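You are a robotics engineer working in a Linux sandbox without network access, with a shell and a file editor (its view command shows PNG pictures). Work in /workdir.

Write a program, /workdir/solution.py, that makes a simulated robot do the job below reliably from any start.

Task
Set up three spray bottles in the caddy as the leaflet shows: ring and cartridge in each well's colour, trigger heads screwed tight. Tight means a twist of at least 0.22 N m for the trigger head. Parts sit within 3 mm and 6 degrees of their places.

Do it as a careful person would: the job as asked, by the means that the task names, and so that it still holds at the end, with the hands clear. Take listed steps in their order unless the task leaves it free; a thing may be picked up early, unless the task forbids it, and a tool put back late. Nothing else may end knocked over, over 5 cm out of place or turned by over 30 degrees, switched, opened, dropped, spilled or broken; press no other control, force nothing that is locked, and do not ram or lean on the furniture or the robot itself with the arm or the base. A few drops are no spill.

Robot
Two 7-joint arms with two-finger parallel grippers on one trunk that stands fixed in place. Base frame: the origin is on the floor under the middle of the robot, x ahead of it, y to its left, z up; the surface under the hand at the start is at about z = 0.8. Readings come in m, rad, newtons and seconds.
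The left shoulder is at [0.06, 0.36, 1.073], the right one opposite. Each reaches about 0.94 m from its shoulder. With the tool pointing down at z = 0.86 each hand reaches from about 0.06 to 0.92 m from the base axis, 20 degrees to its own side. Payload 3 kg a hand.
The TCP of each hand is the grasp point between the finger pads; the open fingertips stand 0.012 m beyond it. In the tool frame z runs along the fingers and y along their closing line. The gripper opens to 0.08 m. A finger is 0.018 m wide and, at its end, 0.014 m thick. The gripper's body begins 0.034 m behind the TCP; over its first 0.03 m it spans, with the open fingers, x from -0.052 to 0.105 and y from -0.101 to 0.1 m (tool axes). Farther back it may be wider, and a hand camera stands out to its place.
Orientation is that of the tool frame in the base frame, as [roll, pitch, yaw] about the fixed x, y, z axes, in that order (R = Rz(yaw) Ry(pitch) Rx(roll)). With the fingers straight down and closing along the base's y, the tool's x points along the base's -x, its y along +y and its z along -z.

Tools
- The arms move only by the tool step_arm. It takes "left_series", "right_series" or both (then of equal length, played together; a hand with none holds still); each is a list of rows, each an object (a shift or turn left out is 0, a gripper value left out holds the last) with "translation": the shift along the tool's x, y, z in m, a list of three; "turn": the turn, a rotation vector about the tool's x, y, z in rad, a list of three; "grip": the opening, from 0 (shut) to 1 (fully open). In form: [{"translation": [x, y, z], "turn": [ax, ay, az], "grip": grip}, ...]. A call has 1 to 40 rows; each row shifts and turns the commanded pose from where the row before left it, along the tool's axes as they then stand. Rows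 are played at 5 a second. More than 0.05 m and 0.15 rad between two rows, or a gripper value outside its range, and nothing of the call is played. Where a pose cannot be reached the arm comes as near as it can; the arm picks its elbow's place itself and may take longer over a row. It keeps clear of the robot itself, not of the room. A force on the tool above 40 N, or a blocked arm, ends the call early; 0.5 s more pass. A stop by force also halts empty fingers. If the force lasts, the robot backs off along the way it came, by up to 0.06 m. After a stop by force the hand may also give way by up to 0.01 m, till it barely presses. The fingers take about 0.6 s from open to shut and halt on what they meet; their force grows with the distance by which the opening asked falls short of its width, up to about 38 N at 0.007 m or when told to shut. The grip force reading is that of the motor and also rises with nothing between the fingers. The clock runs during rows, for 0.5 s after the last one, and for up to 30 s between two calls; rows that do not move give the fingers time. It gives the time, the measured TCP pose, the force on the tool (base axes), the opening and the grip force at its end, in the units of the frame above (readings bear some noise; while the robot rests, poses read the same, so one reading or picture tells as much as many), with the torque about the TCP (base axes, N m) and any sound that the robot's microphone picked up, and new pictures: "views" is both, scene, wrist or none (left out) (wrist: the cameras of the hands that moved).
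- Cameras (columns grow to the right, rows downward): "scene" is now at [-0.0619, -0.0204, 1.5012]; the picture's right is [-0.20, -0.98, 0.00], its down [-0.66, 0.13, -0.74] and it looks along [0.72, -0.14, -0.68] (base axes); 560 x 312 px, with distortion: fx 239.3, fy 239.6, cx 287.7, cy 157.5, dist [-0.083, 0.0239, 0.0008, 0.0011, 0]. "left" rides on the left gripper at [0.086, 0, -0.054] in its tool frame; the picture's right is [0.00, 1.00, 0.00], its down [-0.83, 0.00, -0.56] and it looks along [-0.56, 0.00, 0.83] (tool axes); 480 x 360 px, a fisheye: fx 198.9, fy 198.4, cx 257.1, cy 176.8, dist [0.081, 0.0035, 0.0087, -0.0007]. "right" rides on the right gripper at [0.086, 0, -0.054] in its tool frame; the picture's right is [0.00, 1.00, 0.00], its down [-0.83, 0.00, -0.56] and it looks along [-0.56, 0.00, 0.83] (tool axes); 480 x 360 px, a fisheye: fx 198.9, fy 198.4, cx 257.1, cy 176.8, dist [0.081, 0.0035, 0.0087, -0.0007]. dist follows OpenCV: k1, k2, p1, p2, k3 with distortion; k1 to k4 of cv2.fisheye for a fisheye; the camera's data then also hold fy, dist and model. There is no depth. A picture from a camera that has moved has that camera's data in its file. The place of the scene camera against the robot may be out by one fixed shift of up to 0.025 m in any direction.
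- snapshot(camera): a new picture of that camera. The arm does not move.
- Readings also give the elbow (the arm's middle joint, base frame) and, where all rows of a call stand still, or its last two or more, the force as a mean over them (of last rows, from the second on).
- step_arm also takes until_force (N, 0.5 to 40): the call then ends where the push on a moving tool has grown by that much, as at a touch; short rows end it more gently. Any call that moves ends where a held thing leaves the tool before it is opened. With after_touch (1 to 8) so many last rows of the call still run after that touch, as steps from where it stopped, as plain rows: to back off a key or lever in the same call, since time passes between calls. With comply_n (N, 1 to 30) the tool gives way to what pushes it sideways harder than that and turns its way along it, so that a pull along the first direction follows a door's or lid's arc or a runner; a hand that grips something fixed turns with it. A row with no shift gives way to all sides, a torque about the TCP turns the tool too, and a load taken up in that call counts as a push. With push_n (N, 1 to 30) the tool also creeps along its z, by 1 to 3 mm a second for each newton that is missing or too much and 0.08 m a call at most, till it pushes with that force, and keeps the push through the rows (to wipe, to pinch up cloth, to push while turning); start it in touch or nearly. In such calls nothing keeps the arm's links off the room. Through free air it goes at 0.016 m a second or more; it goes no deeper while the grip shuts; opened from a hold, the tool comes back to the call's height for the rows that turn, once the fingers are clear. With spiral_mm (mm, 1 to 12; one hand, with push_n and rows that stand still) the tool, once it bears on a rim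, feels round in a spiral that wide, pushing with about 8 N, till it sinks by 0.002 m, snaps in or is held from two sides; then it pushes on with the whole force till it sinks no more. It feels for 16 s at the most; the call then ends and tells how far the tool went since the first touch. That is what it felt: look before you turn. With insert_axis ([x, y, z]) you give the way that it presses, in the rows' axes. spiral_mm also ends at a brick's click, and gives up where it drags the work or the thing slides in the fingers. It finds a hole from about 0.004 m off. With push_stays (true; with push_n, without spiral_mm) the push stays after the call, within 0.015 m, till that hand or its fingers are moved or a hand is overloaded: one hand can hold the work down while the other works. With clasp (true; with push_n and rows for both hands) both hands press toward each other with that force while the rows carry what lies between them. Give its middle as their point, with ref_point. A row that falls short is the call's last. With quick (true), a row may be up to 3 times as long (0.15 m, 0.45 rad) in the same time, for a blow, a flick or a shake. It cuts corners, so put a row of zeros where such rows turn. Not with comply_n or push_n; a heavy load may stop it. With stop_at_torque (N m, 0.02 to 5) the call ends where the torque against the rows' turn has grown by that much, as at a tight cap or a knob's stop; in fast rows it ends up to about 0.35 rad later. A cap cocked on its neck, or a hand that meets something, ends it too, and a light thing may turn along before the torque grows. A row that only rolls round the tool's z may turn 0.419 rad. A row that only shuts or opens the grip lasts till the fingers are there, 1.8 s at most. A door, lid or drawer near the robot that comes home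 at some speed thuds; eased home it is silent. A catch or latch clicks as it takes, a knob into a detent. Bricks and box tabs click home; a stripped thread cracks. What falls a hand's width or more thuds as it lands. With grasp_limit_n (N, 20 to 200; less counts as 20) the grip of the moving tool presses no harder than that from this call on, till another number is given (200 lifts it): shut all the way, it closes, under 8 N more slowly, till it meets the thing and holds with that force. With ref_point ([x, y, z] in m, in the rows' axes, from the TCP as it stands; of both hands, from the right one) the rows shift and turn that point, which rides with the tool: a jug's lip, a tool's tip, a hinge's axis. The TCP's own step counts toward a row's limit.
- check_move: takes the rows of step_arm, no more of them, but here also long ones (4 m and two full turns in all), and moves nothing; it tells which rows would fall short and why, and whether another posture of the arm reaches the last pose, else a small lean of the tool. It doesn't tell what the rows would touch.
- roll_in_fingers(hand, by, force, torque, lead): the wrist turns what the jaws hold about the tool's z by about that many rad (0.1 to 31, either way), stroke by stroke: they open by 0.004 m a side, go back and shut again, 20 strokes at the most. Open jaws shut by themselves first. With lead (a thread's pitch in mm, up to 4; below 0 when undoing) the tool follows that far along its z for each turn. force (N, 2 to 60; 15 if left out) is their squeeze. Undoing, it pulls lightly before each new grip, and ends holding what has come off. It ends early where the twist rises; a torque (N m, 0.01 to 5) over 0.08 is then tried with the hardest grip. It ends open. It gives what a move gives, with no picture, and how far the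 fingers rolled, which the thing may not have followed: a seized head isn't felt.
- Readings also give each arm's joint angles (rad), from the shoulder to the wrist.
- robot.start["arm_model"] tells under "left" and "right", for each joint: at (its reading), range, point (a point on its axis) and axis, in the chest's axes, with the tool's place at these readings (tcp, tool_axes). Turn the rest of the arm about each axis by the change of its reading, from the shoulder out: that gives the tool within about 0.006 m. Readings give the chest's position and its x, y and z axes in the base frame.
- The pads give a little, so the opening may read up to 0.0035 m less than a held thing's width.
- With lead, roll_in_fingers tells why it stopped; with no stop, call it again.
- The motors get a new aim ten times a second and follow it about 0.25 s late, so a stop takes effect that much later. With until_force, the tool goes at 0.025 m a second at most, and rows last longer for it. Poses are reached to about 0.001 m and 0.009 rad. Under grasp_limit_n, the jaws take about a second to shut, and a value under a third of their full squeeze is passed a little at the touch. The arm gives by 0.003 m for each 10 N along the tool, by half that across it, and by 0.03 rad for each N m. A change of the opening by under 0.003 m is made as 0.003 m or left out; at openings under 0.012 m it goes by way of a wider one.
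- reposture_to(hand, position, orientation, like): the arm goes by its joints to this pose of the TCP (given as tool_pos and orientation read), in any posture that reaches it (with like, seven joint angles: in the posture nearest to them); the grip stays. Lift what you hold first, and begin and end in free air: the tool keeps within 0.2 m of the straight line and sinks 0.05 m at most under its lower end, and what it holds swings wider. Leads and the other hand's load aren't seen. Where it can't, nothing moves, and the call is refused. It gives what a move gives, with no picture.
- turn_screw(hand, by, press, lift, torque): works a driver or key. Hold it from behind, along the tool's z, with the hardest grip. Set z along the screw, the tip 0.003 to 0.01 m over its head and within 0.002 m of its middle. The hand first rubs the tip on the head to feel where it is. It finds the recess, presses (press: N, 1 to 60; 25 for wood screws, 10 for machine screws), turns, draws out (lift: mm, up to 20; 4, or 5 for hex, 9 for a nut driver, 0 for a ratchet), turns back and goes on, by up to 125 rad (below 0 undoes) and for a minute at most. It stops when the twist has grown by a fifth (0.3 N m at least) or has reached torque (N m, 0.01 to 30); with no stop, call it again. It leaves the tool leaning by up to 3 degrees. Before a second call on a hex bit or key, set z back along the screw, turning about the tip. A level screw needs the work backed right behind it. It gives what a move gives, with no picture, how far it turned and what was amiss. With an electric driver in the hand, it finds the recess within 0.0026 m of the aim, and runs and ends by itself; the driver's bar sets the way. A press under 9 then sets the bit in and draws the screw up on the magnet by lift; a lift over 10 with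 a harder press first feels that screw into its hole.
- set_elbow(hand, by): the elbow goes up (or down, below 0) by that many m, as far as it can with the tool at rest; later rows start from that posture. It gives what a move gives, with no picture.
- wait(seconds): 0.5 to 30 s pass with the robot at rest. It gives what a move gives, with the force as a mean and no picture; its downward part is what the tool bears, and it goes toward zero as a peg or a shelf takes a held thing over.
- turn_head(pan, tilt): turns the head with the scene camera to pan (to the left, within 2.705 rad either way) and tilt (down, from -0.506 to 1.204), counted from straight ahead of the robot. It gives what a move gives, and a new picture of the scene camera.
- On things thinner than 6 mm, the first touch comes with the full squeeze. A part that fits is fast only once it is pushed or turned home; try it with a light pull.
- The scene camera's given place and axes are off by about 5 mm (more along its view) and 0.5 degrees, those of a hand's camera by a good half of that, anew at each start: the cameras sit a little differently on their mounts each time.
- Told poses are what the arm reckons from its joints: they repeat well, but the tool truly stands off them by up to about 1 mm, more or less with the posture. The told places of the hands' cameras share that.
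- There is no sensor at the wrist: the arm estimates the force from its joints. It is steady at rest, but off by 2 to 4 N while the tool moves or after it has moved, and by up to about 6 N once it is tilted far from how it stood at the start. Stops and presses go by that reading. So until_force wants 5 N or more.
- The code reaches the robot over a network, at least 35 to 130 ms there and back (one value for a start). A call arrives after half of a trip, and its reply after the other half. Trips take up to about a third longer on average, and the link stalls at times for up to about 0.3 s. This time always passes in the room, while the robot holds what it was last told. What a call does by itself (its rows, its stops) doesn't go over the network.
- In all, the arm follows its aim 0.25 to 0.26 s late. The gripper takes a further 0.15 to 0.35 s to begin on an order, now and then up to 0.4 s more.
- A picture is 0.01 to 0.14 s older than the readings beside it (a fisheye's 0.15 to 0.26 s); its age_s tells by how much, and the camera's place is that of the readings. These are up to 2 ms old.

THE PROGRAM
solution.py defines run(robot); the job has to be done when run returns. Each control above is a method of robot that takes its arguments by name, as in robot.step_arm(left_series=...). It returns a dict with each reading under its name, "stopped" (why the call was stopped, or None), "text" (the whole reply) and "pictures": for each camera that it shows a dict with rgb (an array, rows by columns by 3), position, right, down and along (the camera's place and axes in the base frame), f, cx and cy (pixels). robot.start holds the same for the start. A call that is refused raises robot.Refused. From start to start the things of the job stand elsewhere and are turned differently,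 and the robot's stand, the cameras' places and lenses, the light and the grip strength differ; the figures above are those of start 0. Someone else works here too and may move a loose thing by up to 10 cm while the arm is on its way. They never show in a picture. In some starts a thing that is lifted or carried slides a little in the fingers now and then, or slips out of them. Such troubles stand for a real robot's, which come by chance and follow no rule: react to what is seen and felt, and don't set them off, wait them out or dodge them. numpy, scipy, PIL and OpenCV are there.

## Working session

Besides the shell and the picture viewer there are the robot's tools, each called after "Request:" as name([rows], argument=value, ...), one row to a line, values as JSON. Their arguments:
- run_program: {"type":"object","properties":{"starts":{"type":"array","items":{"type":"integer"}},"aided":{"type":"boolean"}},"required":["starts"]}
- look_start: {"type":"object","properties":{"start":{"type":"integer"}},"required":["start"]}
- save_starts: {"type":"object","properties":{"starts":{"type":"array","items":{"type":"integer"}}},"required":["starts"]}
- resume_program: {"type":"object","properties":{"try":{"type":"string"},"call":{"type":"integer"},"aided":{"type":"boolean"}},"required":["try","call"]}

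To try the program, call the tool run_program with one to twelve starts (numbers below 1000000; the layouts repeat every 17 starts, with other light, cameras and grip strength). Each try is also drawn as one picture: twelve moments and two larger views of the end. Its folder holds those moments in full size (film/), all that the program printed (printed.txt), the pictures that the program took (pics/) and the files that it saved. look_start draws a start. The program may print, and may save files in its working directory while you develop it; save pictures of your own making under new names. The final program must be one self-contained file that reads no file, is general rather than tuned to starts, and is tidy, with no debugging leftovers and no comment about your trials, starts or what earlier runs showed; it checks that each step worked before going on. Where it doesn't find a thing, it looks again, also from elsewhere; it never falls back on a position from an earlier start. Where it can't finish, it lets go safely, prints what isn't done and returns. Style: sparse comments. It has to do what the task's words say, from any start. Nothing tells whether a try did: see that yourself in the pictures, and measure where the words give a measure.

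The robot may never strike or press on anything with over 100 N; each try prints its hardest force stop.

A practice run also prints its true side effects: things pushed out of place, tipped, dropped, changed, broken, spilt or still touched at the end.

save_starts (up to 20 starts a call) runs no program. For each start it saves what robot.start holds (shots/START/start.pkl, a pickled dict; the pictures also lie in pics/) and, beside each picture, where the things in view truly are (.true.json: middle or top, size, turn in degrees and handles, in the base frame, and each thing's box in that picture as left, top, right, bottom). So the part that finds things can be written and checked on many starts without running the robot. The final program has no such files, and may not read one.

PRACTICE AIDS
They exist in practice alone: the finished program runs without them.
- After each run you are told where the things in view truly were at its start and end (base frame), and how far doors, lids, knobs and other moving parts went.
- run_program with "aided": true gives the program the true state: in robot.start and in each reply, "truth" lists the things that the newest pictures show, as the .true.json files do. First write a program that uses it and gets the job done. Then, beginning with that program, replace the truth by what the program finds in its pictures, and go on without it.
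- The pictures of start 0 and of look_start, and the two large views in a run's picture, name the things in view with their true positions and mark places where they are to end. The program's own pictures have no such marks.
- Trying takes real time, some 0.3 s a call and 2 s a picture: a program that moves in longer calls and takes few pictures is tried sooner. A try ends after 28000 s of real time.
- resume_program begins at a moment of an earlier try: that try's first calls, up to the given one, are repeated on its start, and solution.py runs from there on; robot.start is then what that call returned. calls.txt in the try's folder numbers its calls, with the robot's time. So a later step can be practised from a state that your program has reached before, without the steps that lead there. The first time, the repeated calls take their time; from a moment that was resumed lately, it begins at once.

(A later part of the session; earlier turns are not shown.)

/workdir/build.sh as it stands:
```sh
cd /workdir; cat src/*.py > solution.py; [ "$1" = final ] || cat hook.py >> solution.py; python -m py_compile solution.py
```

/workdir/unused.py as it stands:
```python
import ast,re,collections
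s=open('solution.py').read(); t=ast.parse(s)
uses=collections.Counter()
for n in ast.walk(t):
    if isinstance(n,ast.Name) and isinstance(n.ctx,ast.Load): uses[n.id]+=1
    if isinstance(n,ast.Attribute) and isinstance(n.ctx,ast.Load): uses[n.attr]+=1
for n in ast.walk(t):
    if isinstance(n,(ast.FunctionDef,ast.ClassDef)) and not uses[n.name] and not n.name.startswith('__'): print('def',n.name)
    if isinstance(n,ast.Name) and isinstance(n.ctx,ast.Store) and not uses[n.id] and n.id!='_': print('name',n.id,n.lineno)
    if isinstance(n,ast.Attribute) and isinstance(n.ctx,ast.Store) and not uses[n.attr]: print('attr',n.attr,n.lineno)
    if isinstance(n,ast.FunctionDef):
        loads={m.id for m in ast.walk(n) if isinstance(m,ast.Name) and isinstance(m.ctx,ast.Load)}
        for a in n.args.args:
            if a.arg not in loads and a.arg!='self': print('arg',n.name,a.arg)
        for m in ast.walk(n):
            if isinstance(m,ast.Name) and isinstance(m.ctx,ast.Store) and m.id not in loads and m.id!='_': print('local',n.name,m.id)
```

```bash
cd /workdir; cut -c1-175 runs/058_start271/log.txt | grep -v "twist\|err\[2[0-9]\|err\[-1[0-9]" | head -50
```

```text
[480 1028s c28] TROUBLE no head is in reach
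[521 1115s c33] FOUND hH[24 20]t101:0.73 missing [] fixed 1
[521 1115s c63] TROUBLE no head is in reach
[559 1204s c68] FOUND hH[24 20]t102:0.68 missing [] fixed 1
[559 1204s c106] PLAN head [24 20 25] -> mat [ 142 -335   39] right cost 24 rough True w59 o80 z124 tilt 12/12
[566 1245s c106]   track head #20 s0.85 d[0.1 0.2] 0.1 
[566 1245s c106]   track head #20 s0.51 d[-0.  -0.2] -0.1 
[569 1248s c107]   track head #21 s0.90 d[0.3 0.1] 0.3 
[569 1248s c107]   track head #21 s0.51 d[-0.  -0.1] -0.3 
[572 1257s c107] TROUBLE the fingers missed the head
[588 1287s c113] FOUND hH[21 58]t101:0.77 missing [] fixed 1
[588 1287s c121] PLAN head [21 58 25] -> mat [  33 -211   39] right cost 16 rough True w4 o22 z54 tilt 28/27
[595 1313s c121]   track head #26 s0.77 d[-0.8  0.2] -0.1 
[595 1313s c121]   track head #26 s0.54 d[-0.  0.] -0.0 
[605 1336s c121]   enter left -2.0 w2.8 
[609 1343s c122]   track head #28 s0.75 d[ 0.3 -5.5] 3.2 
[609 1343s c122]   track head #28 s0.52 d[-0. -0.] -0.0 
[609 1343s c122] PLAN head [   8 -289   24] -> post [ 115 -120    4] right cost 3 rough False w36 o45 z103 tilt 16/85
[616 1354s c122]   track head #29 s0.86 d[0.4 0.6] -0.1 
[616 1354s c122]   track head #29 s0.53 d[-0.  -0.2] 0.1 
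[619 1362s c122]   slide off [ 0.  -1.8 -0.8] [0. 0. 0.] [ 0.  -0.7  0. ]
[625 1370s c124]   grip #30 w34.7 s0.51 tube 0.82 [ 0.5 -0.3  6. ] [-0.   3.   0.2] 
[625 1370s c124]   track post #30 s0.85 d[-0.9 -1.1] 0.0 
[631 1386s c124]   enter left -0.8 w34.7 
[635 1392s c124]   track head #32 s0.79 d[-0.2  0.4] -2.5 
[635 1392s c124]   track head #32 s0.41 d[-0.   0.7] -2.9 
[635 1392s c125] PLAN head [ 126 -121   81] -> well [-41 101  19] right cost 3 rough False w21 o44 z149 tilt 0/0
[640 1399s c125]   track head #33 s0.76 d[ 0.9 -0.4] 0.2 
[640 1399s c125]   track head #33 s0.44 d[ 0.6 -0.3] 1.4 
[641 1403s c125]   slide off [-1.2  0.6  1.8] [-0.   0.  -0.2] [-0.5  0.1  1.1]
[646 1414s c126]   grip #34 w18.2 s0.68 tube 0.94 [ 0.8 -0.7 -1.1] [0.2 0.5 0. ] 
[646 1414s c126]   track caddy #34 s0.81 d[-5.5 -0.2] 2.6 
[646 1414s c126]   track red cartridge #34 s0.87 d[0.3 0.5] -0.0 
[652 1430s c126]   slide off [-0.5 -0.2  1.7] [-0.1 -0.   0.2] [0.1 0.6 3.3]
[652 1430s c126]   enter left 1.2 w18.2 
[652 1430s c126]   SCREW from -102.8 z0.9812 j7 -0.79
[662 1460s c126]   stop: step_arm stopped in row 6 (right hand): the torque grew by the amount asked; the commanded pose is 
[666 1466s c126]   tighten False steps 4 tq 0.03
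[668 1467s c126]   stop: step_arm stopped in row 13 (right hand): the torque grew by the amount asked; the commanded pose is
[671 1475s c126]   tighten False steps 3 tq 0.16
[672 1475s c126]   stop: step_arm stopped in row 3 (right hand): the torque grew by the amount asked; the commanded pose is 
[674 1478s c126]   tighten True steps 2 tq 0.46
[674 1478s c126]   SCREWED to -9.8
[676 1484s c126]   slide off [ 2.   0.8 -5.6] [ 0.1  0.5 -1. ] [-0.5 -1.5 -1.2]
[678 1485s c126]   track head #36 s0.61 d[ 0.1 -0.3] -0.9 
[678 1485s c126]   track head #36 s0.46 d[0.3 0.1] 0.8 
[678 1485s c126]   track head #36 s0.61 d[ 0. -0.] -0.0 
[678 1485s c126]   track head #36 s0.46 d[0.3 0.1] 0.8 
[679 1488s c126] END
```

```bash
cd /workdir; cp final_054.py solution.py; (timeout 575 python mock.py 0 1 2 3 4 5 6 7 > mock1.out 2>&1 &) ; timeout 575 python mock.py 8 9 10 11 12 13 14 15 16 > mock2.out 2>&1; sleep 3; cat mock1.out mock2.out | python -c "
import sys,re
for l in sys.stdin:
    print(l[:34].strip(), 'max cost',max(map(int,re.findall(r' c(\d+)',l)),default=0), 'min gap',min(map(float,re.findall(r'\dg(-?[\d.]+);',l)),default=9), l.strip()[-40:].split(';')[-1])"; python unused.py; awk 'length>120' src/*.py
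```

```text
== 0 calls 325 short 0.0  38s (30) max cost 29 min gap 3.9  OK
== 1 calls 300 short 0.0  35s (28) max cost 18 min gap 2.4  OK
== 2 calls 286 short 0.0  43s (29) max cost 17 min gap 4.1  OK
== 3 calls 305 short 0.1  54s (42) max cost 13 min gap 3.8  OK
== 4 calls 327 short 0.0  74s (59) max cost 37 min gap 1.2  OK
== 5 calls 309 short 0.0  45s (36) max cost 14 min gap 2.6  OK
== 6 calls 305 short 1.3  40s (32) max cost 14 min gap 2.5  OK
== 7 calls 292 short 0.0  36s (27) max cost 10 min gap 3.8  OK
== 8 calls 291 short 0.0  68s (57) max cost 9 min gap 2.5  OK
== 9 calls 284 short 0.1  51s (39) max cost 10 min gap 3.9  OK
== 10 calls 307 short 0.0  46s (37 max cost 12 min gap 3.8  OK
== 11 calls 344 short 0.0  49s (38 max cost 59 min gap 0.4  OK
== 12 calls 300 short 0.0  49s (40 max cost 13 min gap 2.5  OK
== 13 calls 299 short 0.2  48s (35 max cost 16 min gap 2.5  OK
== 14 calls 292 short 0.0  43s (33 max cost 14 min gap 2.5  OK
== 15 calls 290 short 0.0  28s (21 max cost 18 min gap 2.5  OK
== 16 calls 281 short 0.0  50s (44 max cost 10 min gap 3.9  OK
```

```bash
cd /workdir; grep "== 11" mock2.out; sh build.sh final; cp solution.py final_059.py; rm -rf src_059; cp -r src src_059; diff final_054.py final_059.py; python -c "print([(s,s%17) for s in range(280,296)])"
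```

```text
== 11 calls 344 short 0.0  49s (38)  hH(50,-6)>m(67,-143)rR4 c22; rR(168,-142)>m(-70,-309)rR7 c59g0.4; gC(186,-56)>m(-96,218)rR20 c36g3.6; hH(40,-215)>pPr c17g4.0; hH(102,-116)>wr c14; hH(94,300)>pPr c20; hH(102,-116)>wr c16; hH(-151,-138)>m(-165,-251)r c25; hH(-89,-265)>pPr c17g4.1; hH(102,-116)>wr c16; OK
925c925
<     def __init__(self, board, bodies, zones=(), give=0.0):
---
>     def __init__(self, board, bodies, zones=(), daring=0.0):
927c927,928
<         self.zones[self.zones[:, 2, 1] < 0.1] += give * np.array([(1, 0), (1, -1), (0, -0.5)])
---
>         self.zones[self.zones[:, 2, 1] < 0.1] += daring * MM * np.array([(30, 0), (30, -30), (0, -15)])
>         self.askew = min(2 * daring, 1) * 45 * DEG
1054,1055c1055,1056
< def pinched(pinch, genes):
<     """Rough holds at a pinch, from rows of numbers between 0 and 1."""
---
> def pinched(pinch, genes, askew):
>     """Rough holds at a pinch, from rows of numbers between 0 and 1; the closing jaws may turn the part by askew."""
1057,1058c1058,1060
<     spin, place, tilt, flip, roll, aside, back, play = genes.T
<     roll, play, line = (roll - 0.5) * 60 * DEG, 6 + 10 * play, np.subtract(worst, best)
---
>     spin, place, tilt, flip, roll, aside, back, play, skew = genes.T
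>     roll, skew, line = (roll - 0.5) * 60 * DEG, (2 * skew - 1) * askew, np.subtract(worst, best)
>     play = np.minimum(6 + 10 * play + 18 * abs(np.tan(skew)), 80 - width)
1063,1065c1065,1068
<     cost = abs(roll) / (8 * DEG) + abs(aside) / 5 + back / 6 + place * np.linalg.norm(line) / 25
<     return Holds(T @ turn(X, roll) @ shift(Y, aside * MM) @ shift(-Z, back * MM), T @ shift(-Z, back * MM),
<                  np.full(len(T), width * MM), (width + play + 2 * abs(aside)) * MM, cost, True)
---
>     cost = (abs(roll) + abs(skew)) / (8 * DEG) + abs(aside) / 5 + back / 6 + place * np.linalg.norm(line) / 25
>     opened = T @ turn(Z, skew) @ turn(X, roll) @ shift(Y, aside * MM) @ shift(-Z, back * MM)
>     return Holds(opened, T @ shift(-Z, back * MM), np.full(len(T), width * MM), (width + play + 2 * abs(aside)) * MM,
>                  cost, True)
1076c1079
<         holds = pinched(pinch, genes)
---
>         holds = pinched(pinch, genes, world.askew)
1091c1094
<             cost = holds.cost[live] + pressed(pinched(pinch, genes[live]))
---
>             cost = holds.cost[live] + pressed(pinched(pinch, genes[live], world.askew))
1102c1105
<             genes = random.random((1200, 8))
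---
>             genes = random.random((1200, 9))
1107c1110
<                 changes = spread * random.normal(size=(10, *best.shape)) * (0.3, 1, 0.3, 0, 2, 2, 2, 2)
---
>                 changes = spread * random.normal(size=(10, *best.shape)) * (0.3, 1, 0.3, 0, 2, 2, 2, 2, 1)
1110c1113
<             holds, top = pinched(pinch, best[::2]), max(top, merits.max())
---
>             holds, top = pinched(pinch, best[::2], world.askew), max(top, merits.max())
1544c1547
<         self.give = 0.0  # of the margin round the low things behind the board, for a part that lies among them
---
>         self.daring = 0.0  # up to 1, for a part that is hard to get: less margin round low things, and holds askew
1571c1574
<         return World(self.board, self.bodies(*but), self.zones, self.give)
---
>         return World(self.board, self.bodies(*but), self.zones, self.daring)
1580c1583
<         return World(self.board, self.fixed + filled + waiting, self.zones, self.give)
---
>         return World(self.board, self.fixed + filled + waiting, self.zones, self.daring)
1899c1902
<                 troubles, best, self.scene.give = 0, self.progress(), 0.0
---
>                 troubles, best, self.scene.daring = 0, self.progress(), 0.0
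1974c1977
<             scene.give = min(scene.give + 10 * MM * bool(bodies), 30 * MM)
---
>             scene.daring = min(scene.daring + bool(bodies) / 3, 1)
[(280, 8), (281, 9), (282, 10), (283, 11), (284, 12), (285, 13), (286, 14), (287, 15), (288, 16), (289, 0), (290, 1), (291, 2), (292, 3), (293, 4), (294, 5), (295, 6)]
```

Request:
run_program(starts=[280,281,282,283,284,285,286,287,288,289,290,293])

```text
start 280: the program ran to its end; ended at 994 s after 486 calls; force stops 0; side effects: none; picture: runs/059_start280/film.png
truly, at the start (base frame, m): square bottle middle [0.515, 0.236, 0.87], turned -36.0 degrees; red code ring middle [0.5, -0.18, 0.818], turned 108.0 degrees; red refill cartridge middle [0.774, -0.356, 0.836], turned 166.0 degrees; square bottle middle [0.721, 0.1, 0.87], turned -2.0 degrees; blue code ring middle [0.489, -0.291, 0.818], turned 21.0 degrees; blue refill cartridge middle [0.66, -0.548, 0.812], turned -178.0 degrees; square bottle middle [0.713, 0.202, 0.87], turned -86.0 degrees; green code ring middle [0.507, -0.489, 0.818], turned 53.0 degrees; green refill cartridge middle [0.618, -0.467, 0.836], turned 61.0 degrees; trigger head middle [0.478, 0.027, 0.836], turned 41.0 degrees; trigger head middle [0.694, 0.025, 0.836], turned -101.0 degrees; trigger head middle [0.513, -0.056, 0.836], turned -124.0 degrees; bottle caddy middle [0.585, -0.13, 0.833], turned -90.0 degrees; bottle caddy board middle [0.62, -0.13, 0.863], turned -90.0 degrees; bottle caddy leaflet middle [0.59, 0.543, 0.933], turned -90.0 degrees; spray head middle [0.971, 0.072, 0.945], turned -97.0 degrees
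truly, at the end (base frame, m): square bottle middle [0.586, -0.23, 0.874], turned -6.0 degrees; red code ring middle [0.588, -0.03, 0.908], turned -109.0 degrees; red refill cartridge middle [0.588, -0.029, 0.911], turned 110.0 degrees; square bottle middle [0.587, -0.13, 0.874], turned -5.0 degrees; blue code ring middle [0.587, -0.129, 0.908], turned 57.0 degrees; blue refill cartridge middle [0.587, -0.13, 0.911], turned 27.0 degrees; square bottle middle [0.587, -0.03, 0.874], turned -96.0 degrees; green code ring middle [0.586, -0.229, 0.908], turned 107.0 degrees; green refill cartridge middle [0.586, -0.229, 0.911], turned 25.0 degrees; trigger head middle [0.573, -0.229, 0.904], turned -92.0 degrees; trigger head middle [0.573, -0.129, 0.904], turned -91.0 degrees; trigger head middle [0.574, -0.029, 0.904], turned -91.0 degrees
truly, parts that move: kitchen cleaner trigger turns from 0 (shut) to 20 (open) degrees: -0 at the start, -0 to -0 on the way, -0 at the end; blue trigger turns from 0 (shut) to 30 (open) degrees: -0 at the start, -0 to -0 on the way, -0 at the end; top drawer slides from 0 (shut) to 475 (open) mm: 0 at the start, 0 to 0 on the way, 0 at the end; right double base unit door turns from 0 (shut) to 108 (open) degrees: 0 at the start, 0 to 0 on the way, 0 at the end; left double base unit door turns from 0 (shut) to 108 (open) degrees: 0 at the start, 0 to 0 on the way, 0 at the end; blue nozzle turns from 0 (shut) to 90 (open) degrees: 0 at the start, 0 to 0 on the way, 0 at the end
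Trying again: the left arm did not get there (stopped (left hand): the held thing left the tool; the commanded pose is now the measured one).
All three bottles are set up.

start 281: the program ran to its end; ended at 989 s after 497 calls; force stops 0; side effects: none; picture: runs/059_start281/film.png
truly, at the start (base frame, m): square bottle middle [0.721, 0.001, 0.87], turned -139.0 degrees; red code ring middle [0.45, -0.199, 0.815], turned 32.0 degrees; red refill cartridge middle [0.525, -0.379, 0.836], turned -95.0 degrees; square bottle middle [0.771, 0.164, 0.87], turned 64.0 degrees; blue code ring middle [0.478, -0.02, 0.818], turned 51.0 degrees; blue refill cartridge middle [0.75, -0.166, 0.836], turned -54.0 degrees; square bottle middle [0.515, 0.283, 0.87], turned 116.0 degrees; green code ring middle [0.738, -0.393, 0.818], turned -104.0 degrees; green refill cartridge middle [0.514, -0.452, 0.836], turned 63.0 degrees; trigger head middle [0.472, -0.092, 0.837], turned -161.0 degrees; trigger head middle [0.743, -0.27, 0.847], turned 5.0 degrees; trigger head middle [0.671, -0.491, 0.82], turned -82.0 degrees; bottle caddy middle [0.585, -0.08, 0.833], turned -90.0 degrees; bottle caddy board middle [0.62, -0.08, 0.863], turned -90.0 degrees; sponge middle [0.89, -0.16, 0.816]; bottle caddy leaflet middle [0.606, 0.555, 0.933], turned -99.0 degrees
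truly, at the end (base frame, m): square bottle middle [0.585, -0.18, 0.874], turned -96.0 degrees; red code ring middle [0.588, 0.021, 0.908], turned 54.0 degrees; red refill cartridge middle [0.588, 0.021, 0.911], turned -42.0 degrees; square bottle middle [0.588, 0.02, 0.874], turned 84.0 degrees; blue code ring middle [0.587, -0.08, 0.908], turned -90.0 degrees; blue refill cartridge middle [0.587, -0.08, 0.911], turned -59.0 degrees; square bottle middle [0.586, -0.08, 0.874], turned -6.0 degrees; green code ring middle [0.584, -0.18, 0.908], turned -120.0 degrees; green refill cartridge middle [0.585, -0.18, 0.911], turned 28.0 degrees; trigger head middle [0.573, -0.079, 0.904], turned -92.0 degrees; trigger head middle [0.572, -0.179, 0.904], turned -94.0 degrees; trigger head middle [0.575, 0.02, 0.904], turned -91.0 degrees
truly, parts that move: kitchen cleaner trigger turns from 0 (shut) to 20 (open) degrees: -0 at the start, -0 to -0 on the way, -0 at the end; blue trigger turns from 0 (shut) to 30 (open) degrees: -0 at the start, -0 to -0 on the way, -0 at the end; top drawer slides from 0 (shut) to 475 (open) mm: 0 at the start, 0 to 0 on the way, 0 at the end; right double base unit door turns from 0 (shut) to 108 (open) degrees: 0 at the start, 0 to 0 on the way, 0 at the end; left double base unit door turns from 0 (shut) to 108 (open) degrees: 0 at the start, 0 to 0 on the way, 0 at the end; blue nozzle turns from 0 (shut) to 90 (open) degrees: 0 at the start, 0 to 0 on the way, 0 at the end
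Trying again: the fingers missed the red cartridge.
Trying again: the red cartridge is not where it was put.
Trying again: the head is no longer where it was.
All three bottles are set up.

start 282: the program ran to its end; ended at 1170 s after 544 calls; force stops 1, the hardest at 40 N; side effects: none; picture: runs/059_start282/film.png
truly, at the start (base frame, m): square bottle middle [0.521, 0.127, 0.87], turned -12.0 degrees; red code ring middle [0.639, -0.444, 0.818], turned -171.0 degrees; red refill cartridge middle [0.519, -0.535, 0.836], turned 51.0 degrees; square bottle middle [0.63, 0.197, 0.87], turned 165.0 degrees; blue code ring middle [0.814, -0.491, 0.818], turned -126.0 degrees; blue refill cartridge middle [0.738, -0.294, 0.836], turned -16.0 degrees; square bottle middle [0.767, -0.104, 0.87], turned -45.0 degrees; green code ring middle [0.684, -0.56, 0.818], turned 104.0 degrees; green refill cartridge middle [0.741, -0.602, 0.812], turned -5.0 degrees; trigger head middle [0.528, -0.066, 0.836], turned 59.0 degrees; trigger head middle [0.777, 0.058, 0.833], turned 0.0 degrees; trigger head middle [0.771, -0.396, 0.836], turned 170.0 degrees; bottle caddy leaflet middle [0.658, 0.472, 0.933], turned -96.0 degrees; bottle caddy middle [0.635, -0.18, 0.833], turned -90.0 degrees; bottle caddy board middle [0.67, -0.18, 0.863], turned -90.0 degrees
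truly, at the end (base frame, m): square bottle middle [0.638, -0.08, 0.874], turned -5.0 degrees; red code ring middle [0.638, -0.08, 0.908], turned -129.0 degrees; red refill cartridge middle [0.639, -0.08, 0.911], turned 29.0 degrees; square bottle middle [0.638, -0.18, 0.874], turned -5.0 degrees; blue code ring middle [0.638, -0.179, 0.908], turned -57.0 degrees; blue refill cartridge middle [0.638, -0.18, 0.911], turned -150.0 degrees; square bottle middle [0.637, -0.28, 0.874], turned -5.0 degrees; green code ring middle [0.637, -0.279, 0.908], turned 175.0 degrees; trigger head middle [0.625, -0.179, 0.904], turned -92.0 degrees; trigger head middle [0.625, -0.079, 0.904], turned -92.0 degrees; trigger head middle [0.624, -0.28, 0.904], turned -88.0 degrees
truly, parts that move: blue trigger turns from 0 (shut) to 30 (open) degrees: -0 at the start, -0 to -0 on the way, -0 at the end; top drawer slides from 0 (shut) to 475 (open) mm: 0 at the start, 0 to 0 on the way, 0 at the end; right double base unit door turns from 0 (shut) to 108 (open) degrees: 0 at the start, 0 to 0 on the way, 0 at the end; left double base unit door turns from 0 (shut) to 108 (open) degrees: 0 at the start, 0 to 0 on the way, 0 at the end; kitchen cleaner trigger turns from 0 (shut) to 20 (open) degrees: -0 at the start, -0 to -0 on the way, -0 at the end; blue nozzle turns from 0 (shut) to 90 (open) degrees: 0 at the start, 0 to 0 on the way, 0 at the end
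Trying again: the green cartridge has swung in the fingers.
Trying again: the green cartridge is not where it was put.
Trying again: the right arm did not get there (stopped (right hand): the held thing left the tool; the commanded pose is now the measured one).
All three bottles are set up.

start 283: the program ran to its end; ended at 1282 s after 623 calls; force stops 1, the hardest at 40 N; side effects: none; picture: runs/059_start283/film.png
truly, at the start (base frame, m): square bottle middle [0.583, -0.19, 0.87], turned -51.0 degrees; red code ring middle [0.889, -0.372, 0.815], turned 143.0 degrees; red refill cartridge middle [0.571, -0.278, 0.836], turned 79.0 degrees; square bottle middle [0.706, 0.136, 0.87], turned -118.0 degrees; blue code ring middle [0.782, -0.597, 0.818], turned -103.0 degrees; blue refill cartridge middle [0.874, -0.555, 0.836], turned 25.0 degrees; square bottle middle [0.71, 0.015, 0.87], turned 143.0 degrees; green code ring middle [0.611, -0.618, 0.818], turned -179.0 degrees; green refill cartridge middle [0.906, -0.287, 0.812], turned -88.0 degrees; trigger head middle [0.814, 0.068, 0.836], turned -115.0 degrees; trigger head middle [0.771, -0.236, 0.836], turned 67.0 degrees; trigger head middle [0.57, -0.368, 0.836], turned 54.0 degrees; bottle caddy leaflet middle [0.67, 0.428, 0.933], turned -82.0 degrees; bottle caddy middle [0.685, -0.23, 0.833], turned -90.0 degrees; bottle caddy board middle [0.72, -0.23, 0.863], turned -90.0 degrees; measuring jug middle [1.025, 0.15, 0.872], turned 110.0 degrees
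truly, at the end (base frame, m): square bottle middle [0.685, -0.329, 0.874], turned -5.0 degrees; red code ring middle [0.685, -0.13, 0.908], turned 122.0 degrees; red refill cartridge middle [0.684, -0.13, 0.911], turned 39.0 degrees; square bottle middle [0.685, -0.129, 0.874], turned 85.0 degrees; blue code ring middle [0.685, -0.23, 0.908], turned -48.0 degrees; blue refill cartridge middle [0.685, -0.23, 0.911], turned 86.0 degrees; square bottle middle [0.685, -0.229, 0.874], turned 175.0 degrees; green code ring middle [0.685, -0.33, 0.908], turned -107.0 degrees; green refill cartridge middle [0.685, -0.33, 0.911], turned 123.0 degrees; trigger head middle [0.672, -0.329, 0.904], turned -91.0 degrees; trigger head middle [0.672, -0.23, 0.904], turned -89.0 degrees; trigger head middle [0.672, -0.129, 0.904], turned -93.0 degrees
truly, parts that move: blue trigger turns from 0 (shut) to 30 (open) degrees: -0 at the start, -0 to -0 on the way, -0 at the end; kitchen cleaner trigger turns from 0 (shut) to 20 (open) degrees: -0 at the start, -0 to -0 on the way, -0 at the end; left double base unit door turns from 0 (shut) to 108 (open) degrees: 0 at the start, 0 to 0 on the way, 0 at the end; top drawer slides from 0 (shut) to 475 (open) mm: 0 at the start, 0 to 0 on the way, 0 at the end; right double base unit door turns from 0 (shut) to 108 (open) degrees: 0 at the start, 0 to 0 on the way, 0 at the end
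Trying again: the right arm did not get there (stopped (right hand): the held thing left the tool; the commanded pose is now the measured one).
Trying again: the right arm did not get there (stopped (right hand): the held thing left the tool; the commanded pose is now the measured one).
Trying again: the head is not where it was put.
All three bottles are set up.

start 284: the program ran to its end; ended at 943 s after 462 calls; force stops 0; side effects: none; picture: runs/059_start284/film.png
truly, at the start (base frame, m): square bottle middle [0.647, 0.131, 0.87], turned -14.0 degrees; red code ring middle [0.662, -0.615, 0.818], turned 102.0 degrees; red refill cartridge middle [0.741, -0.283, 0.836], turned 134.0 degrees; square bottle middle [0.533, 0.143, 0.87], turned -49.0 degrees; blue code ring middle [0.573, -0.511, 0.818], turned 6.0 degrees; blue refill cartridge middle [0.749, -0.455, 0.836], turned -71.0 degrees; square bottle middle [0.736, 0.07, 0.87], turned -112.0 degrees; green code ring middle [0.501, -0.573, 0.818], turned -10.0 degrees; green refill cartridge middle [0.759, -0.593, 0.836], turned 74.0 degrees; trigger head middle [0.771, -0.181, 0.844], turned -42.0 degrees; trigger head middle [0.469, -0.129, 0.832], turned 60.0 degrees; trigger head middle [0.48, -0.371, 0.836], turned 72.0 degrees; bottle caddy middle [0.585, -0.23, 0.833], turned -90.0 degrees; bottle caddy leaflet middle [0.643, 0.425, 0.933], turned -90.0 degrees; bottle caddy board middle [0.62, -0.23, 0.863], turned -90.0 degrees
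truly, at the end (base frame, m): square bottle middle [0.585, -0.23, 0.874], turned -5.0 degrees; red code ring middle [0.586, -0.13, 0.908], turned 168.0 degrees; red refill cartridge middle [0.585, -0.131, 0.911], turned -101.0 degrees; square bottle middle [0.585, -0.13, 0.874], turned -96.0 degrees; blue code ring middle [0.585, -0.23, 0.908], turned 61.0 degrees; blue refill cartridge middle [0.585, -0.23, 0.911], turned -124.0 degrees; square bottle middle [0.585, -0.33, 0.874], turned -95.0 degrees; green code ring middle [0.584, -0.33, 0.908], turned 60.0 degrees; green refill cartridge middle [0.584, -0.33, 0.911], turned 39.0 degrees; trigger head middle [0.572, -0.129, 0.904], turned -94.0 degrees; trigger head middle [0.571, -0.33, 0.904], turned -90.0 degrees; trigger head middle [0.572, -0.23, 0.904], turned -92.0 degrees
truly, parts that move: blue nozzle turns from 0 (shut) to 90 (open) degrees: 0 at the start, 0 to 0 on the way, 0 at the end; blue trigger turns from 0 (shut) to 30 (open) degrees: -0 at the start, -0 to -0 on the way, -0 at the end; top drawer slides from 0 (shut) to 475 (open) mm: 0 at the start, 0 to 0 on the way, 0 at the end; right double base unit door turns from 0 (shut) to 108 (open) degrees: 0 at the start, 0 to 0 on the way, 0 at the end; kitchen cleaner trigger turns from 0 (shut) to 20 (open) degrees: -0 at the start, -0 to -0 on the way, -0 at the end; left double base unit door turns from 0 (shut) to 108 (open) degrees: 0 at the start, 0 to 0 on the way, 0 at the end
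All three bottles are set up.

start 285: the program ran to its end; ended at 924 s after 452 calls; force stops 0; side effects: none; picture: runs/059_start285/film.png
truly, at the start (base frame, m): square bottle middle [0.433, 0.137, 0.87], turned 89.0 degrees; red code ring middle [0.458, -0.303, 0.818], turned 156.0 degrees; red refill cartridge middle [0.557, -0.423, 0.836], turned 120.0 degrees; square bottle middle [0.413, -0.006, 0.87], turned 23.0 degrees; blue code ring middle [0.479, -0.559, 0.818], turned 20.0 degrees; blue refill cartridge middle [0.574, -0.561, 0.836], turned -65.0 degrees; square bottle middle [0.532, 0.054, 0.87], turned -26.0 degrees; green code ring middle [0.431, -0.458, 0.818], turned -44.0 degrees; green refill cartridge middle [0.703, -0.55, 0.836], turned -7.0 degrees; trigger head middle [0.668, -0.11, 0.836], turned 140.0 degrees; trigger head middle [0.654, 0.026, 0.836], turned 51.0 degrees; trigger head middle [0.648, -0.294, 0.836], turned -175.0 degrees; bottle caddy middle [0.535, -0.18, 0.833], turned -90.0 degrees; bottle caddy board middle [0.57, -0.18, 0.863], turned -90.0 degrees; bottle caddy leaflet middle [0.526, 0.471, 0.933], turned -83.0 degrees; sponge middle [0.84, -0.26, 0.816]
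truly, at the end (base frame, m): square bottle middle [0.535, -0.079, 0.874], turned 85.0 degrees; red code ring middle [0.535, -0.08, 0.908], turned -59.0 degrees; red refill cartridge middle [0.535, -0.079, 0.911], turned 71.0 degrees; square bottle middle [0.534, -0.179, 0.874], turned -5.0 degrees; blue code ring middle [0.535, -0.179, 0.908], turned 91.0 degrees; blue refill cartridge middle [0.535, -0.179, 0.911], turned -83.0 degrees; square bottle middle [0.534, -0.279, 0.874], turned -5.0 degrees; green code ring middle [0.534, -0.279, 0.908], turned 8.0 degrees; green refill cartridge middle [0.534, -0.28, 0.911], turned -41.0 degrees; trigger head middle [0.521, -0.179, 0.904], turned -90.0 degrees; trigger head middle [0.521, -0.279, 0.904], turned -91.0 degrees; trigger head middle [0.522, -0.079, 0.904], turned -94.0 degrees; bottle caddy leaflet middle [0.526, 0.471, 0.933], turned -83.0 degrees
truly, parts that move: kitchen cleaner trigger turns from 0 (shut) to 20 (open) degrees: -0 at the start, -0 to -0 on the way, -0 at the end; blue trigger turns from 0 (shut) to 30 (open) degrees: -0 at the start, -0 to -0 on the way, -0 at the end; left double base unit door turns from 0 (shut) to 108 (open) degrees: 0 at the start, 0 to 0 on the way, 0 at the end; top drawer slides from 0 (shut) to 475 (open) mm: 0 at the start, 0 to 0 on the way, 0 at the end; right double base unit door turns from 0 (shut) to 108 (open) degrees: 0 at the start, 0 to 0 on the way, 0 at the end; blue nozzle turns from 0 (shut) to 90 (open) degrees: 0 at the start, 0 to 0 on the way, 0 at the end
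All three bottles are set up.

start 286: the program ran to its end; ended at 965 s after 446 calls; force stops 0; side effects: none; picture: runs/059_start286/film.png
truly, at the start (base frame, m): square bottle middle [0.416, -0.118, 0.87], turned 83.0 degrees; red code ring middle [0.526, -0.458, 0.818], turned 45.0 degrees; red refill cartridge middle [0.419, -0.332, 0.836], turned 67.0 degrees; square bottle middle [0.452, 0.271, 0.825], turned -179.0 degrees; blue code ring middle [0.626, -0.541, 0.818], turned 53.0 degrees; blue refill cartridge middle [0.69, -0.468, 0.836], turned -82.0 degrees; square bottle middle [0.478, 0.089, 0.87], turned -39.0 degrees; green code ring middle [0.436, -0.225, 0.818], turned 171.0 degrees; green refill cartridge middle [0.641, -0.234, 0.836], turned 0.0 degrees; trigger head middle [0.724, -0.276, 0.824], turned -13.0 degrees; trigger head middle [0.611, 0.08, 0.836], turned 161.0 degrees; trigger head middle [0.609, -0.113, 0.836], turned 84.0 degrees; bottle caddy middle [0.535, -0.18, 0.833], turned -90.0 degrees; bottle caddy board middle [0.57, -0.18, 0.863], turned -90.0 degrees; bottle caddy leaflet middle [0.572, 0.481, 0.933], turned -88.0 degrees; nail brush middle [0.85, -0.39, 0.817], turned -20.0 degrees
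truly, at the end (base frame, m): square bottle middle [0.536, -0.279, 0.874], turned 85.0 degrees; red code ring middle [0.537, -0.079, 0.908], turned 89.0 degrees; red refill cartridge middle [0.536, -0.079, 0.911], turned 107.0 degrees; square bottle middle [0.536, -0.079, 0.874], turned 84.0 degrees; blue code ring middle [0.536, -0.179, 0.908], turned 113.0 degrees; blue refill cartridge middle [0.536, -0.179, 0.911], turned -124.0 degrees; square bottle middle [0.536, -0.179, 0.874], turned -95.0 degrees; green code ring middle [0.536, -0.279, 0.908], turned -119.0 degrees; green refill cartridge middle [0.536, -0.279, 0.911], turned 172.0 degrees; trigger head middle [0.523, -0.279, 0.904], turned -91.0 degrees; trigger head middle [0.523, -0.179, 0.904], turned -92.0 degrees; trigger head middle [0.523, -0.078, 0.904], turned -95.0 degrees
truly, parts that move: kitchen cleaner trigger turns from 0 (shut) to 20 (open) degrees: -0 at the start, -0 to -0 on the way, -0 at the end; blue trigger turns from 0 (shut) to 30 (open) degrees: -0 at the start, -0 to -0 on the way, -0 at the end; left double base unit door turns from 0 (shut) to 108 (open) degrees: 0 at the start, 0 to 0 on the way, 0 at the end; top drawer slides from 0 (shut) to 475 (open) mm: 0 at the start, 0 to 0 on the way, 0 at the end; second drawer slides from 0 (shut) to 475 (open) mm: 0 at the start, 0 to 0 on the way, 0 at the end; right double base unit door turns from 0 (shut) to 108 (open) degrees: 0 at the start, 0 to 0 on the way, 0 at the end; blue nozzle turns from 0 (shut) to 90 (open) degrees: 0 at the start, 0 to 0 on the way, 0 at the end
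Trying again: the bottle is no longer where it was.
All three bottles are set up.

start 287: the program ran to its end; ended at 935 s after 448 calls; force stops 0; side effects: none; picture: runs/059_start287/film.png
truly, at the start (base frame, m): square bottle middle [0.53, -0.153, 0.87], turned -37.0 degrees; red code ring middle [0.736, -0.572, 0.818], turned -179.0 degrees; red refill cartridge middle [0.559, -0.299, 0.836], turned 137.0 degrees; square bottle middle [0.706, 0.098, 0.87], turned 44.0 degrees; blue code ring middle [0.81, -0.533, 0.818], turned 117.0 degrees; blue refill cartridge middle [0.717, -0.324, 0.836], turned 172.0 degrees; square bottle middle [0.545, 0.091, 0.87], turned -142.0 degrees; green code ring middle [0.698, -0.479, 0.818], turned -90.0 degrees; green refill cartridge middle [0.657, -0.536, 0.836], turned -113.0 degrees; trigger head middle [0.736, -0.385, 0.836], turned -110.0 degrees; trigger head middle [0.817, -0.253, 0.833], turned 34.0 degrees; trigger head middle [0.819, -0.353, 0.836], turned -97.0 degrees; bottle caddy leaflet middle [0.652, 0.416, 0.933], turned -87.0 degrees; bottle caddy middle [0.635, -0.23, 0.833], turned -90.0 degrees
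truly, at the end (base frame, m): square bottle middle [0.634, -0.33, 0.874], turned -5.0 degrees; red code ring middle [0.635, -0.129, 0.908], turned -124.0 degrees; red refill cartridge middle [0.635, -0.13, 0.911], turned 107.0 degrees; square bottle middle [0.635, -0.13, 0.874], turned 85.0 degrees; blue code ring middle [0.635, -0.229, 0.908], turned -180.0 degrees; blue refill cartridge middle [0.635, -0.23, 0.911], turned 47.0 degrees; square bottle middle [0.635, -0.229, 0.874], turned 175.0 degrees; green code ring middle [0.635, -0.33, 0.908], turned -79.0 degrees; green refill cartridge middle [0.635, -0.329, 0.911], turned -135.0 degrees; trigger head middle [0.622, -0.129, 0.904], turned -91.0 degrees; trigger head middle [0.622, -0.229, 0.904], turned -91.0 degrees; trigger head middle [0.621, -0.33, 0.904], turned -90.0 degrees
truly, parts that move: blue trigger turns from 0 (shut) to 30 (open) degrees: -0 at the start, -0 to -0 on the way, -0 at the end; kitchen cleaner trigger turns from 0 (shut) to 20 (open) degrees: -0 at the start, -0 to -0 on the way, -0 at the end; left double base unit door turns from 0 (shut) to 108 (open) degrees: 0 at the start, 0 to 0 on the way, 0 at the end; top drawer slides from 0 (shut) to 475 (open) mm: 0 at the start, 0 to 0 on the way, 0 at the end; blue nozzle turns from 0 (shut) to 90 (open) degrees: 0 at the start, 0 to 0 on the way, 0 at the end
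All three bottles are set up.

start 288: the program ran to its end; ended at 1004 s after 465 calls; force stops 1, the hardest at 40 N; side effects: none; picture: runs/059_start288/film.png
truly, at the start (base frame, m): square bottle middle [0.495, 0.008, 0.87], turned 96.0 degrees; red code ring middle [0.451, -0.38, 0.815], turned -73.0 degrees; red refill cartridge middle [0.66, -0.091, 0.836], turned -175.0 degrees; square bottle middle [0.714, 0.146, 0.87], turned 108.0 degrees; blue code ring middle [0.753, -0.506, 0.818], turned 120.0 degrees; blue refill cartridge middle [0.465, -0.273, 0.836], turned 122.0 degrees; square bottle middle [0.491, 0.176, 0.87], turned 7.0 degrees; green code ring middle [0.734, -0.413, 0.818], turned 163.0 degrees; green refill cartridge middle [0.482, -0.216, 0.836], turned -149.0 degrees; trigger head middle [0.683, -0.216, 0.836], turned -110.0 degrees; trigger head middle [0.591, 0.125, 0.836], turned -28.0 degrees; trigger head middle [0.62, -0.371, 0.836], turned 166.0 degrees; bottle caddy middle [0.585, -0.13, 0.833], turned -90.0 degrees; bottle caddy board middle [0.62, -0.13, 0.863], turned -90.0 degrees; bottle caddy leaflet middle [0.604, 0.539, 0.933], turned -93.0 degrees; blue trigger middle [0.978, 0.123, 1.032], turned to -0.0 degrees (shut 0.0, open 30.0)
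truly, at the end (base frame, m): square bottle middle [0.586, -0.23, 0.874], turned 85.0 degrees; red code ring middle [0.587, -0.03, 0.908], turned 45.0 degrees; red refill cartridge middle [0.587, -0.03, 0.911], turned 102.0 degrees; square bottle middle [0.587, -0.03, 0.874], turned 84.0 degrees; blue code ring middle [0.586, -0.13, 0.908], turned 179.0 degrees; blue refill cartridge middle [0.586, -0.13, 0.911], turned 62.0 degrees; square bottle middle [0.586, -0.13, 0.874], turned -5.0 degrees; green code ring middle [0.585, -0.23, 0.908], turned -115.0 degrees; green refill cartridge middle [0.585, -0.23, 0.911], turned 167.0 degrees; trigger head middle [0.572, -0.23, 0.904], turned -91.0 degrees; trigger head middle [0.574, -0.03, 0.904], turned -91.0 degrees; trigger head middle [0.573, -0.13, 0.904], turned -91.0 degrees
truly, parts that move: blue trigger turns from 0 (shut) to 30 (open) degrees: -0 at the start, -0 to -0 on the way, -0 at the end; left double base unit door turns from 0 (shut) to 108 (open) degrees: 0 at the start, 0 to 0 on the way, 0 at the end; top drawer slides from 0 (shut) to 475 (open) mm: 0 at the start, 0 to 0 on the way, 0 at the end; right double base unit door turns from 0 (shut) to 108 (open) degrees: 0 at the start, 0 to 0 on the way, 0 at the end; kitchen cleaner trigger turns from 0 (shut) to 20 (open) degrees: -0 at the start, -0 to -0 on the way, -0 at the end; blue nozzle turns from 0 (shut) to 90 (open) degrees: 0 at the start, 0 to 0 on the way, 0 at the end
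Trying again: the right hand was stopped or lost its part on the way up.
All three bottles are set up.

start 289: the program ran to its end; ended at 1018 s after 498 calls; force stops 0; side effects: none; picture: runs/059_start289/film.png
truly, at the start (base frame, m): square bottle middle [0.708, 0.218, 0.87], turned 151.0 degrees; red code ring middle [0.638, -0.525, 0.816], turned -102.0 degrees; red refill cartridge middle [0.762, -0.319, 0.836], turned 104.0 degrees; square bottle middle [0.782, 0.032, 0.87], turned -8.0 degrees; blue code ring middle [0.846, -0.381, 0.818], turned -4.0 degrees; blue refill cartridge middle [0.782, -0.368, 0.836], turned 179.0 degrees; square bottle middle [0.828, 0.172, 0.87], turned -155.0 degrees; green code ring middle [0.748, -0.507, 0.818], turned 48.0 degrees; green refill cartridge middle [0.564, -0.09, 0.836], turned 172.0 degrees; trigger head middle [0.872, 0.093, 0.836], turned -99.0 degrees; trigger head middle [0.583, -0.27, 0.836], turned 68.0 degrees; trigger head middle [0.819, -0.186, 0.836], turned 145.0 degrees; bottle caddy leaflet middle [0.709, 0.513, 0.933], turned -77.0 degrees; bottle caddy middle [0.685, -0.13, 0.833], turned -90.0 degrees; bottle caddy board middle [0.72, -0.13, 0.863], turned -90.0 degrees
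truly, at the end (base frame, m): square bottle middle [0.686, -0.129, 0.874], turned -5.0 degrees; red code ring middle [0.686, -0.03, 0.908], turned 64.0 degrees; red refill cartridge middle [0.686, -0.029, 0.911], turned 17.0 degrees; square bottle middle [0.685, -0.229, 0.874], turned -95.0 degrees; blue code ring middle [0.685, -0.13, 0.908], turned 53.0 degrees; blue refill cartridge middle [0.686, -0.129, 0.911], turned 107.0 degrees; square bottle middle [0.686, -0.029, 0.874], turned 175.0 degrees; green code ring middle [0.686, -0.23, 0.908], turned 86.0 degrees; green refill cartridge middle [0.685, -0.229, 0.911], turned 130.0 degrees; trigger head middle [0.673, -0.029, 0.904], turned -92.0 degrees; trigger head middle [0.672, -0.229, 0.904], turned -90.0 degrees; trigger head middle [0.672, -0.129, 0.904], turned -90.0 degrees
truly, parts that move: blue trigger turns from 0 (shut) to 30 (open) degrees: -0 at the start, -0 to -0 on the way, -0 at the end; right double base unit door turns from 0 (shut) to 108 (open) degrees: 0 at the start, 0 to 0 on the way, 0 at the end; top drawer slides from 0 (shut) to 475 (open) mm: 0 at the start, 0 to 0 on the way, 0 at the end; left double base unit door turns from 0 (shut) to 108 (open) degrees: 0 at the start, 0 to 0 on the way, 0 at the end; kitchen cleaner trigger turns from 0 (shut) to 20 (open) degrees: -0 at the start, -0 to -0 on the way, -0 at the end
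All three bottles are set up.

start 290: the program ran to its end; ended at 926 s after 452 calls; force stops 0; side effects: none; picture: runs/059_start290/film.png
truly, at the start (base frame, m): square bottle middle [0.661, 0.183, 0.865], turned 97.0 degrees; red code ring middle [0.778, -0.568, 0.818], turned -105.0 degrees; red refill cartridge middle [0.814, -0.384, 0.836], turned -102.0 degrees; square bottle middle [0.561, 0.135, 0.87], turned -84.0 degrees; blue code ring middle [0.505, -0.597, 0.817], turned 84.0 degrees; blue refill cartridge middle [0.565, -0.595, 0.836], turned 144.0 degrees; square bottle middle [0.535, -0.111, 0.87], turned 155.0 degrees; green code ring middle [0.751, -0.437, 0.818], turned -136.0 degrees; green refill cartridge middle [0.539, -0.44, 0.836], turned 57.0 degrees; trigger head middle [0.708, 0.032, 0.836], turned 84.0 degrees; trigger head middle [0.762, -0.263, 0.836], turned -127.0 degrees; trigger head middle [0.518, -0.339, 0.836], turned 39.0 degrees; bottle caddy middle [0.635, -0.23, 0.833], turned -90.0 degrees; bottle caddy leaflet middle [0.698, 0.424, 0.933], turned -90.0 degrees; bottle caddy board middle [0.67, -0.23, 0.863], turned -90.0 degrees
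truly, at the end (base frame, m): square bottle middle [0.636, -0.129, 0.874], turned -95.0 degrees; red code ring middle [0.635, -0.13, 0.908], turned -52.0 degrees; red refill cartridge middle [0.635, -0.129, 0.911], turned 40.0 degrees; square bottle middle [0.635, -0.229, 0.874], turned -95.0 degrees; blue code ring middle [0.635, -0.23, 0.908], turned 93.0 degrees; blue refill cartridge middle [0.635, -0.23, 0.911], turned 111.0 degrees; square bottle middle [0.635, -0.329, 0.874], turned 175.0 degrees; green code ring middle [0.634, -0.33, 0.908], turned -80.0 degrees; green refill cartridge middle [0.635, -0.33, 0.911], turned 17.0 degrees; trigger head middle [0.623, -0.129, 0.904], turned -91.0 degrees; trigger head middle [0.622, -0.229, 0.904], turned -91.0 degrees; trigger head middle [0.621, -0.329, 0.904], turned -92.0 degrees
truly, parts that move: blue trigger turns from 0 (shut) to 30 (open) degrees: -0 at the start, -0 to -0 on the way, -0 at the end; left double base unit door turns from 0 (shut) to 108 (open) degrees: 0 at the start, 0 to 0 on the way, 0 at the end; top drawer slides from 0 (shut) to 475 (open) mm: 0 at the start, 0 to 0 on the way, 0 at the end; second drawer slides from 0 (shut) to 475 (open) mm: 0 at the start, 0 to 0 on the way, 0 at the end; right double base unit door turns from 0 (shut) to 108 (open) degrees: 0 at the start, 0 to 0 on the way, 0 at the end; kitchen cleaner trigger turns from 0 (shut) to 20 (open) degrees: -0 at the start, -0 to -0 on the way, -0 at the end; blue nozzle turns from 0 (shut) to 90 (open) degrees: 0 at the start, 0 to 0 on the way, 0 at the end
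All three bottles are set up.

start 293: the program ran to its end; ended at 1231 s after 646 calls; force stops 0; side effects: none; picture: runs/059_start293/film.png
truly, at the start (base frame, m): square bottle middle [0.875, 0.009, 0.87], turned -5.0 degrees; red code ring middle [0.565, -0.369, 0.818], turned -40.0 degrees; red refill cartridge middle [0.593, -0.512, 0.836], turned -11.0 degrees; square bottle middle [0.599, 0.005, 0.87], turned 77.0 degrees; blue code ring middle [0.776, -0.346, 0.818], turned -21.0 degrees; blue refill cartridge middle [0.676, -0.551, 0.836], turned 12.0 degrees; square bottle middle [0.715, 0.051, 0.87], turned -99.0 degrees; green code ring middle [0.74, -0.551, 0.818], turned -119.0 degrees; green refill cartridge middle [0.844, -0.443, 0.836], turned -3.0 degrees; trigger head middle [0.716, 0.191, 0.834], turned 80.0 degrees; trigger head middle [0.606, -0.194, 0.836], turned 100.0 degrees; trigger head middle [0.877, -0.175, 0.835], turned -179.0 degrees; bottle caddy middle [0.685, -0.18, 0.833], turned -90.0 degrees; bottle caddy board middle [0.72, -0.18, 0.863], turned -90.0 degrees; bottle caddy leaflet middle [0.731, 0.484, 0.933], turned -88.0 degrees
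truly, at the end (base frame, m): square bottle middle [0.684, -0.08, 0.874], turned 85.0 degrees; red code ring middle [0.684, -0.08, 0.908], turned -32.0 degrees; square bottle middle [0.683, -0.28, 0.874], turned 85.0 degrees; blue code ring middle [0.684, -0.18, 0.908], turned -155.0 degrees; square bottle middle [0.684, -0.18, 0.874], turned -95.0 degrees; green code ring middle [0.683, -0.28, 0.908], turned -23.0 degrees; trigger head middle [0.67, -0.279, 0.904], turned -91.0 degrees; trigger head middle [0.671, -0.079, 0.904], turned -92.0 degrees; trigger head middle [0.671, -0.18, 0.904], turned -90.0 degrees
truly, parts that move: blue trigger turns from 0 (shut) to 30 (open) degrees: -0 at the start, -0 to -0 on the way, -0 at the end; right double base unit door turns from 0 (shut) to 108 (open) degrees: 0 at the start, 0 to 0 on the way, 0 at the end; left double base unit door turns from 0 (shut) to 108 (open) degrees: 0 at the start, 0 to 0 on the way, 0 at the end; blue nozzle turns from 0 (shut) to 90 (open) degrees: 0 at the start, 0 to 0 on the way, 0 at the end; kitchen cleaner trigger turns from 0 (shut) to 20 (open) degrees: -0 at the start, -0 to -0 on the way, -0 at the end; top drawer slides from 0 (shut) to 475 (open) mm: 0 at the start, 0 to 0 on the way, 0 at the end
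Trying again: the right hand was stopped or lost its part on the way up.
Trying again: the bottle does not go into its place.
Trying again: the bottle does not go into its place.
Trying again: the bottle does not go into its place.
Trying again: the bottle does not go into its place.
Trying again: the fingers missed the blue ring.
All three bottles are set up.
```

```bash
cd /workdir; cmp solution.py final_059.py && echo same; cat t92.py; ls runs | tail -15; wc -l solution.py
```

```text
same
import json,glob,cv2,numpy as np,os
W={255:(0.685,-0.13),256:(0.634,-0.228),257:(0.635,-0.179),259:(0.686,-0.18)}
rows=[]
for s,(x,y) in W.items():
    P=np.array([[x,y+dy,0.90] for dy in (0.1,0,-0.1)]); L=[]
    for f in sorted(glob.glob(f'runs/054_start{s}/pics/*_right.json')):
        p=json.load(open(f)); R=np.array([p['right'],p['down'],p['along']]); c=(P-p['position'])@R.T
        if (c[:,2]<0.03).any(): continue
        K=np.array([[p['f'],0,p['cx']],[0,p['fy'],p['cy']],[0,0,1]])
        uv=cv2.fisheye.projectPoints(c[None].astype(float),np.zeros(3),np.zeros(3),K,np.array(p['dist'][:4],float))[0][0]
        d=np.linalg.norm(c,axis=1)
        if (uv>(25,25)).all() and (uv<(455,335)).all() and d.max()<0.36: L.append((f,uv,d))
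    print(s,[os.path.basename(f)[:3] for f,_,_ in L])
    L=L[len(L)//3:]; L=[L[int(i)] for i in np.linspace(0,len(L)-1,6)]
    ims=[]
    for f,uv,d in L:
        im=cv2.imread(f[:-4]+'png'); r=int(max(np.ptp(uv,axis=0).max()/2+35,70)); m=uv.mean(0)
        im=cv2.resize(cv2.getRectSubPix(im,(2*r,2*r),tuple(map(float,m))),(300,300),interpolation=cv2.INTER_CUBIC); im=(255*(im/255.)**0.7).astype(np.uint8)
        cv2.putText(im,f'{s} #{os.path.basename(f)[:3]}',(4,16),0,.55,(0,255,255),2); ims.append(im)
    rows.append(np.hstack(ims))
cv2.imwrite('v/a.png',np.vstack(rows))
056_start279
058_start271
059_start280
059_start281
059_start282
059_start283
059_start284
059_start285
059_start286
059_start287
059_start288
059_start289
059_start290
059_start293
x271
2334 solution.py
```

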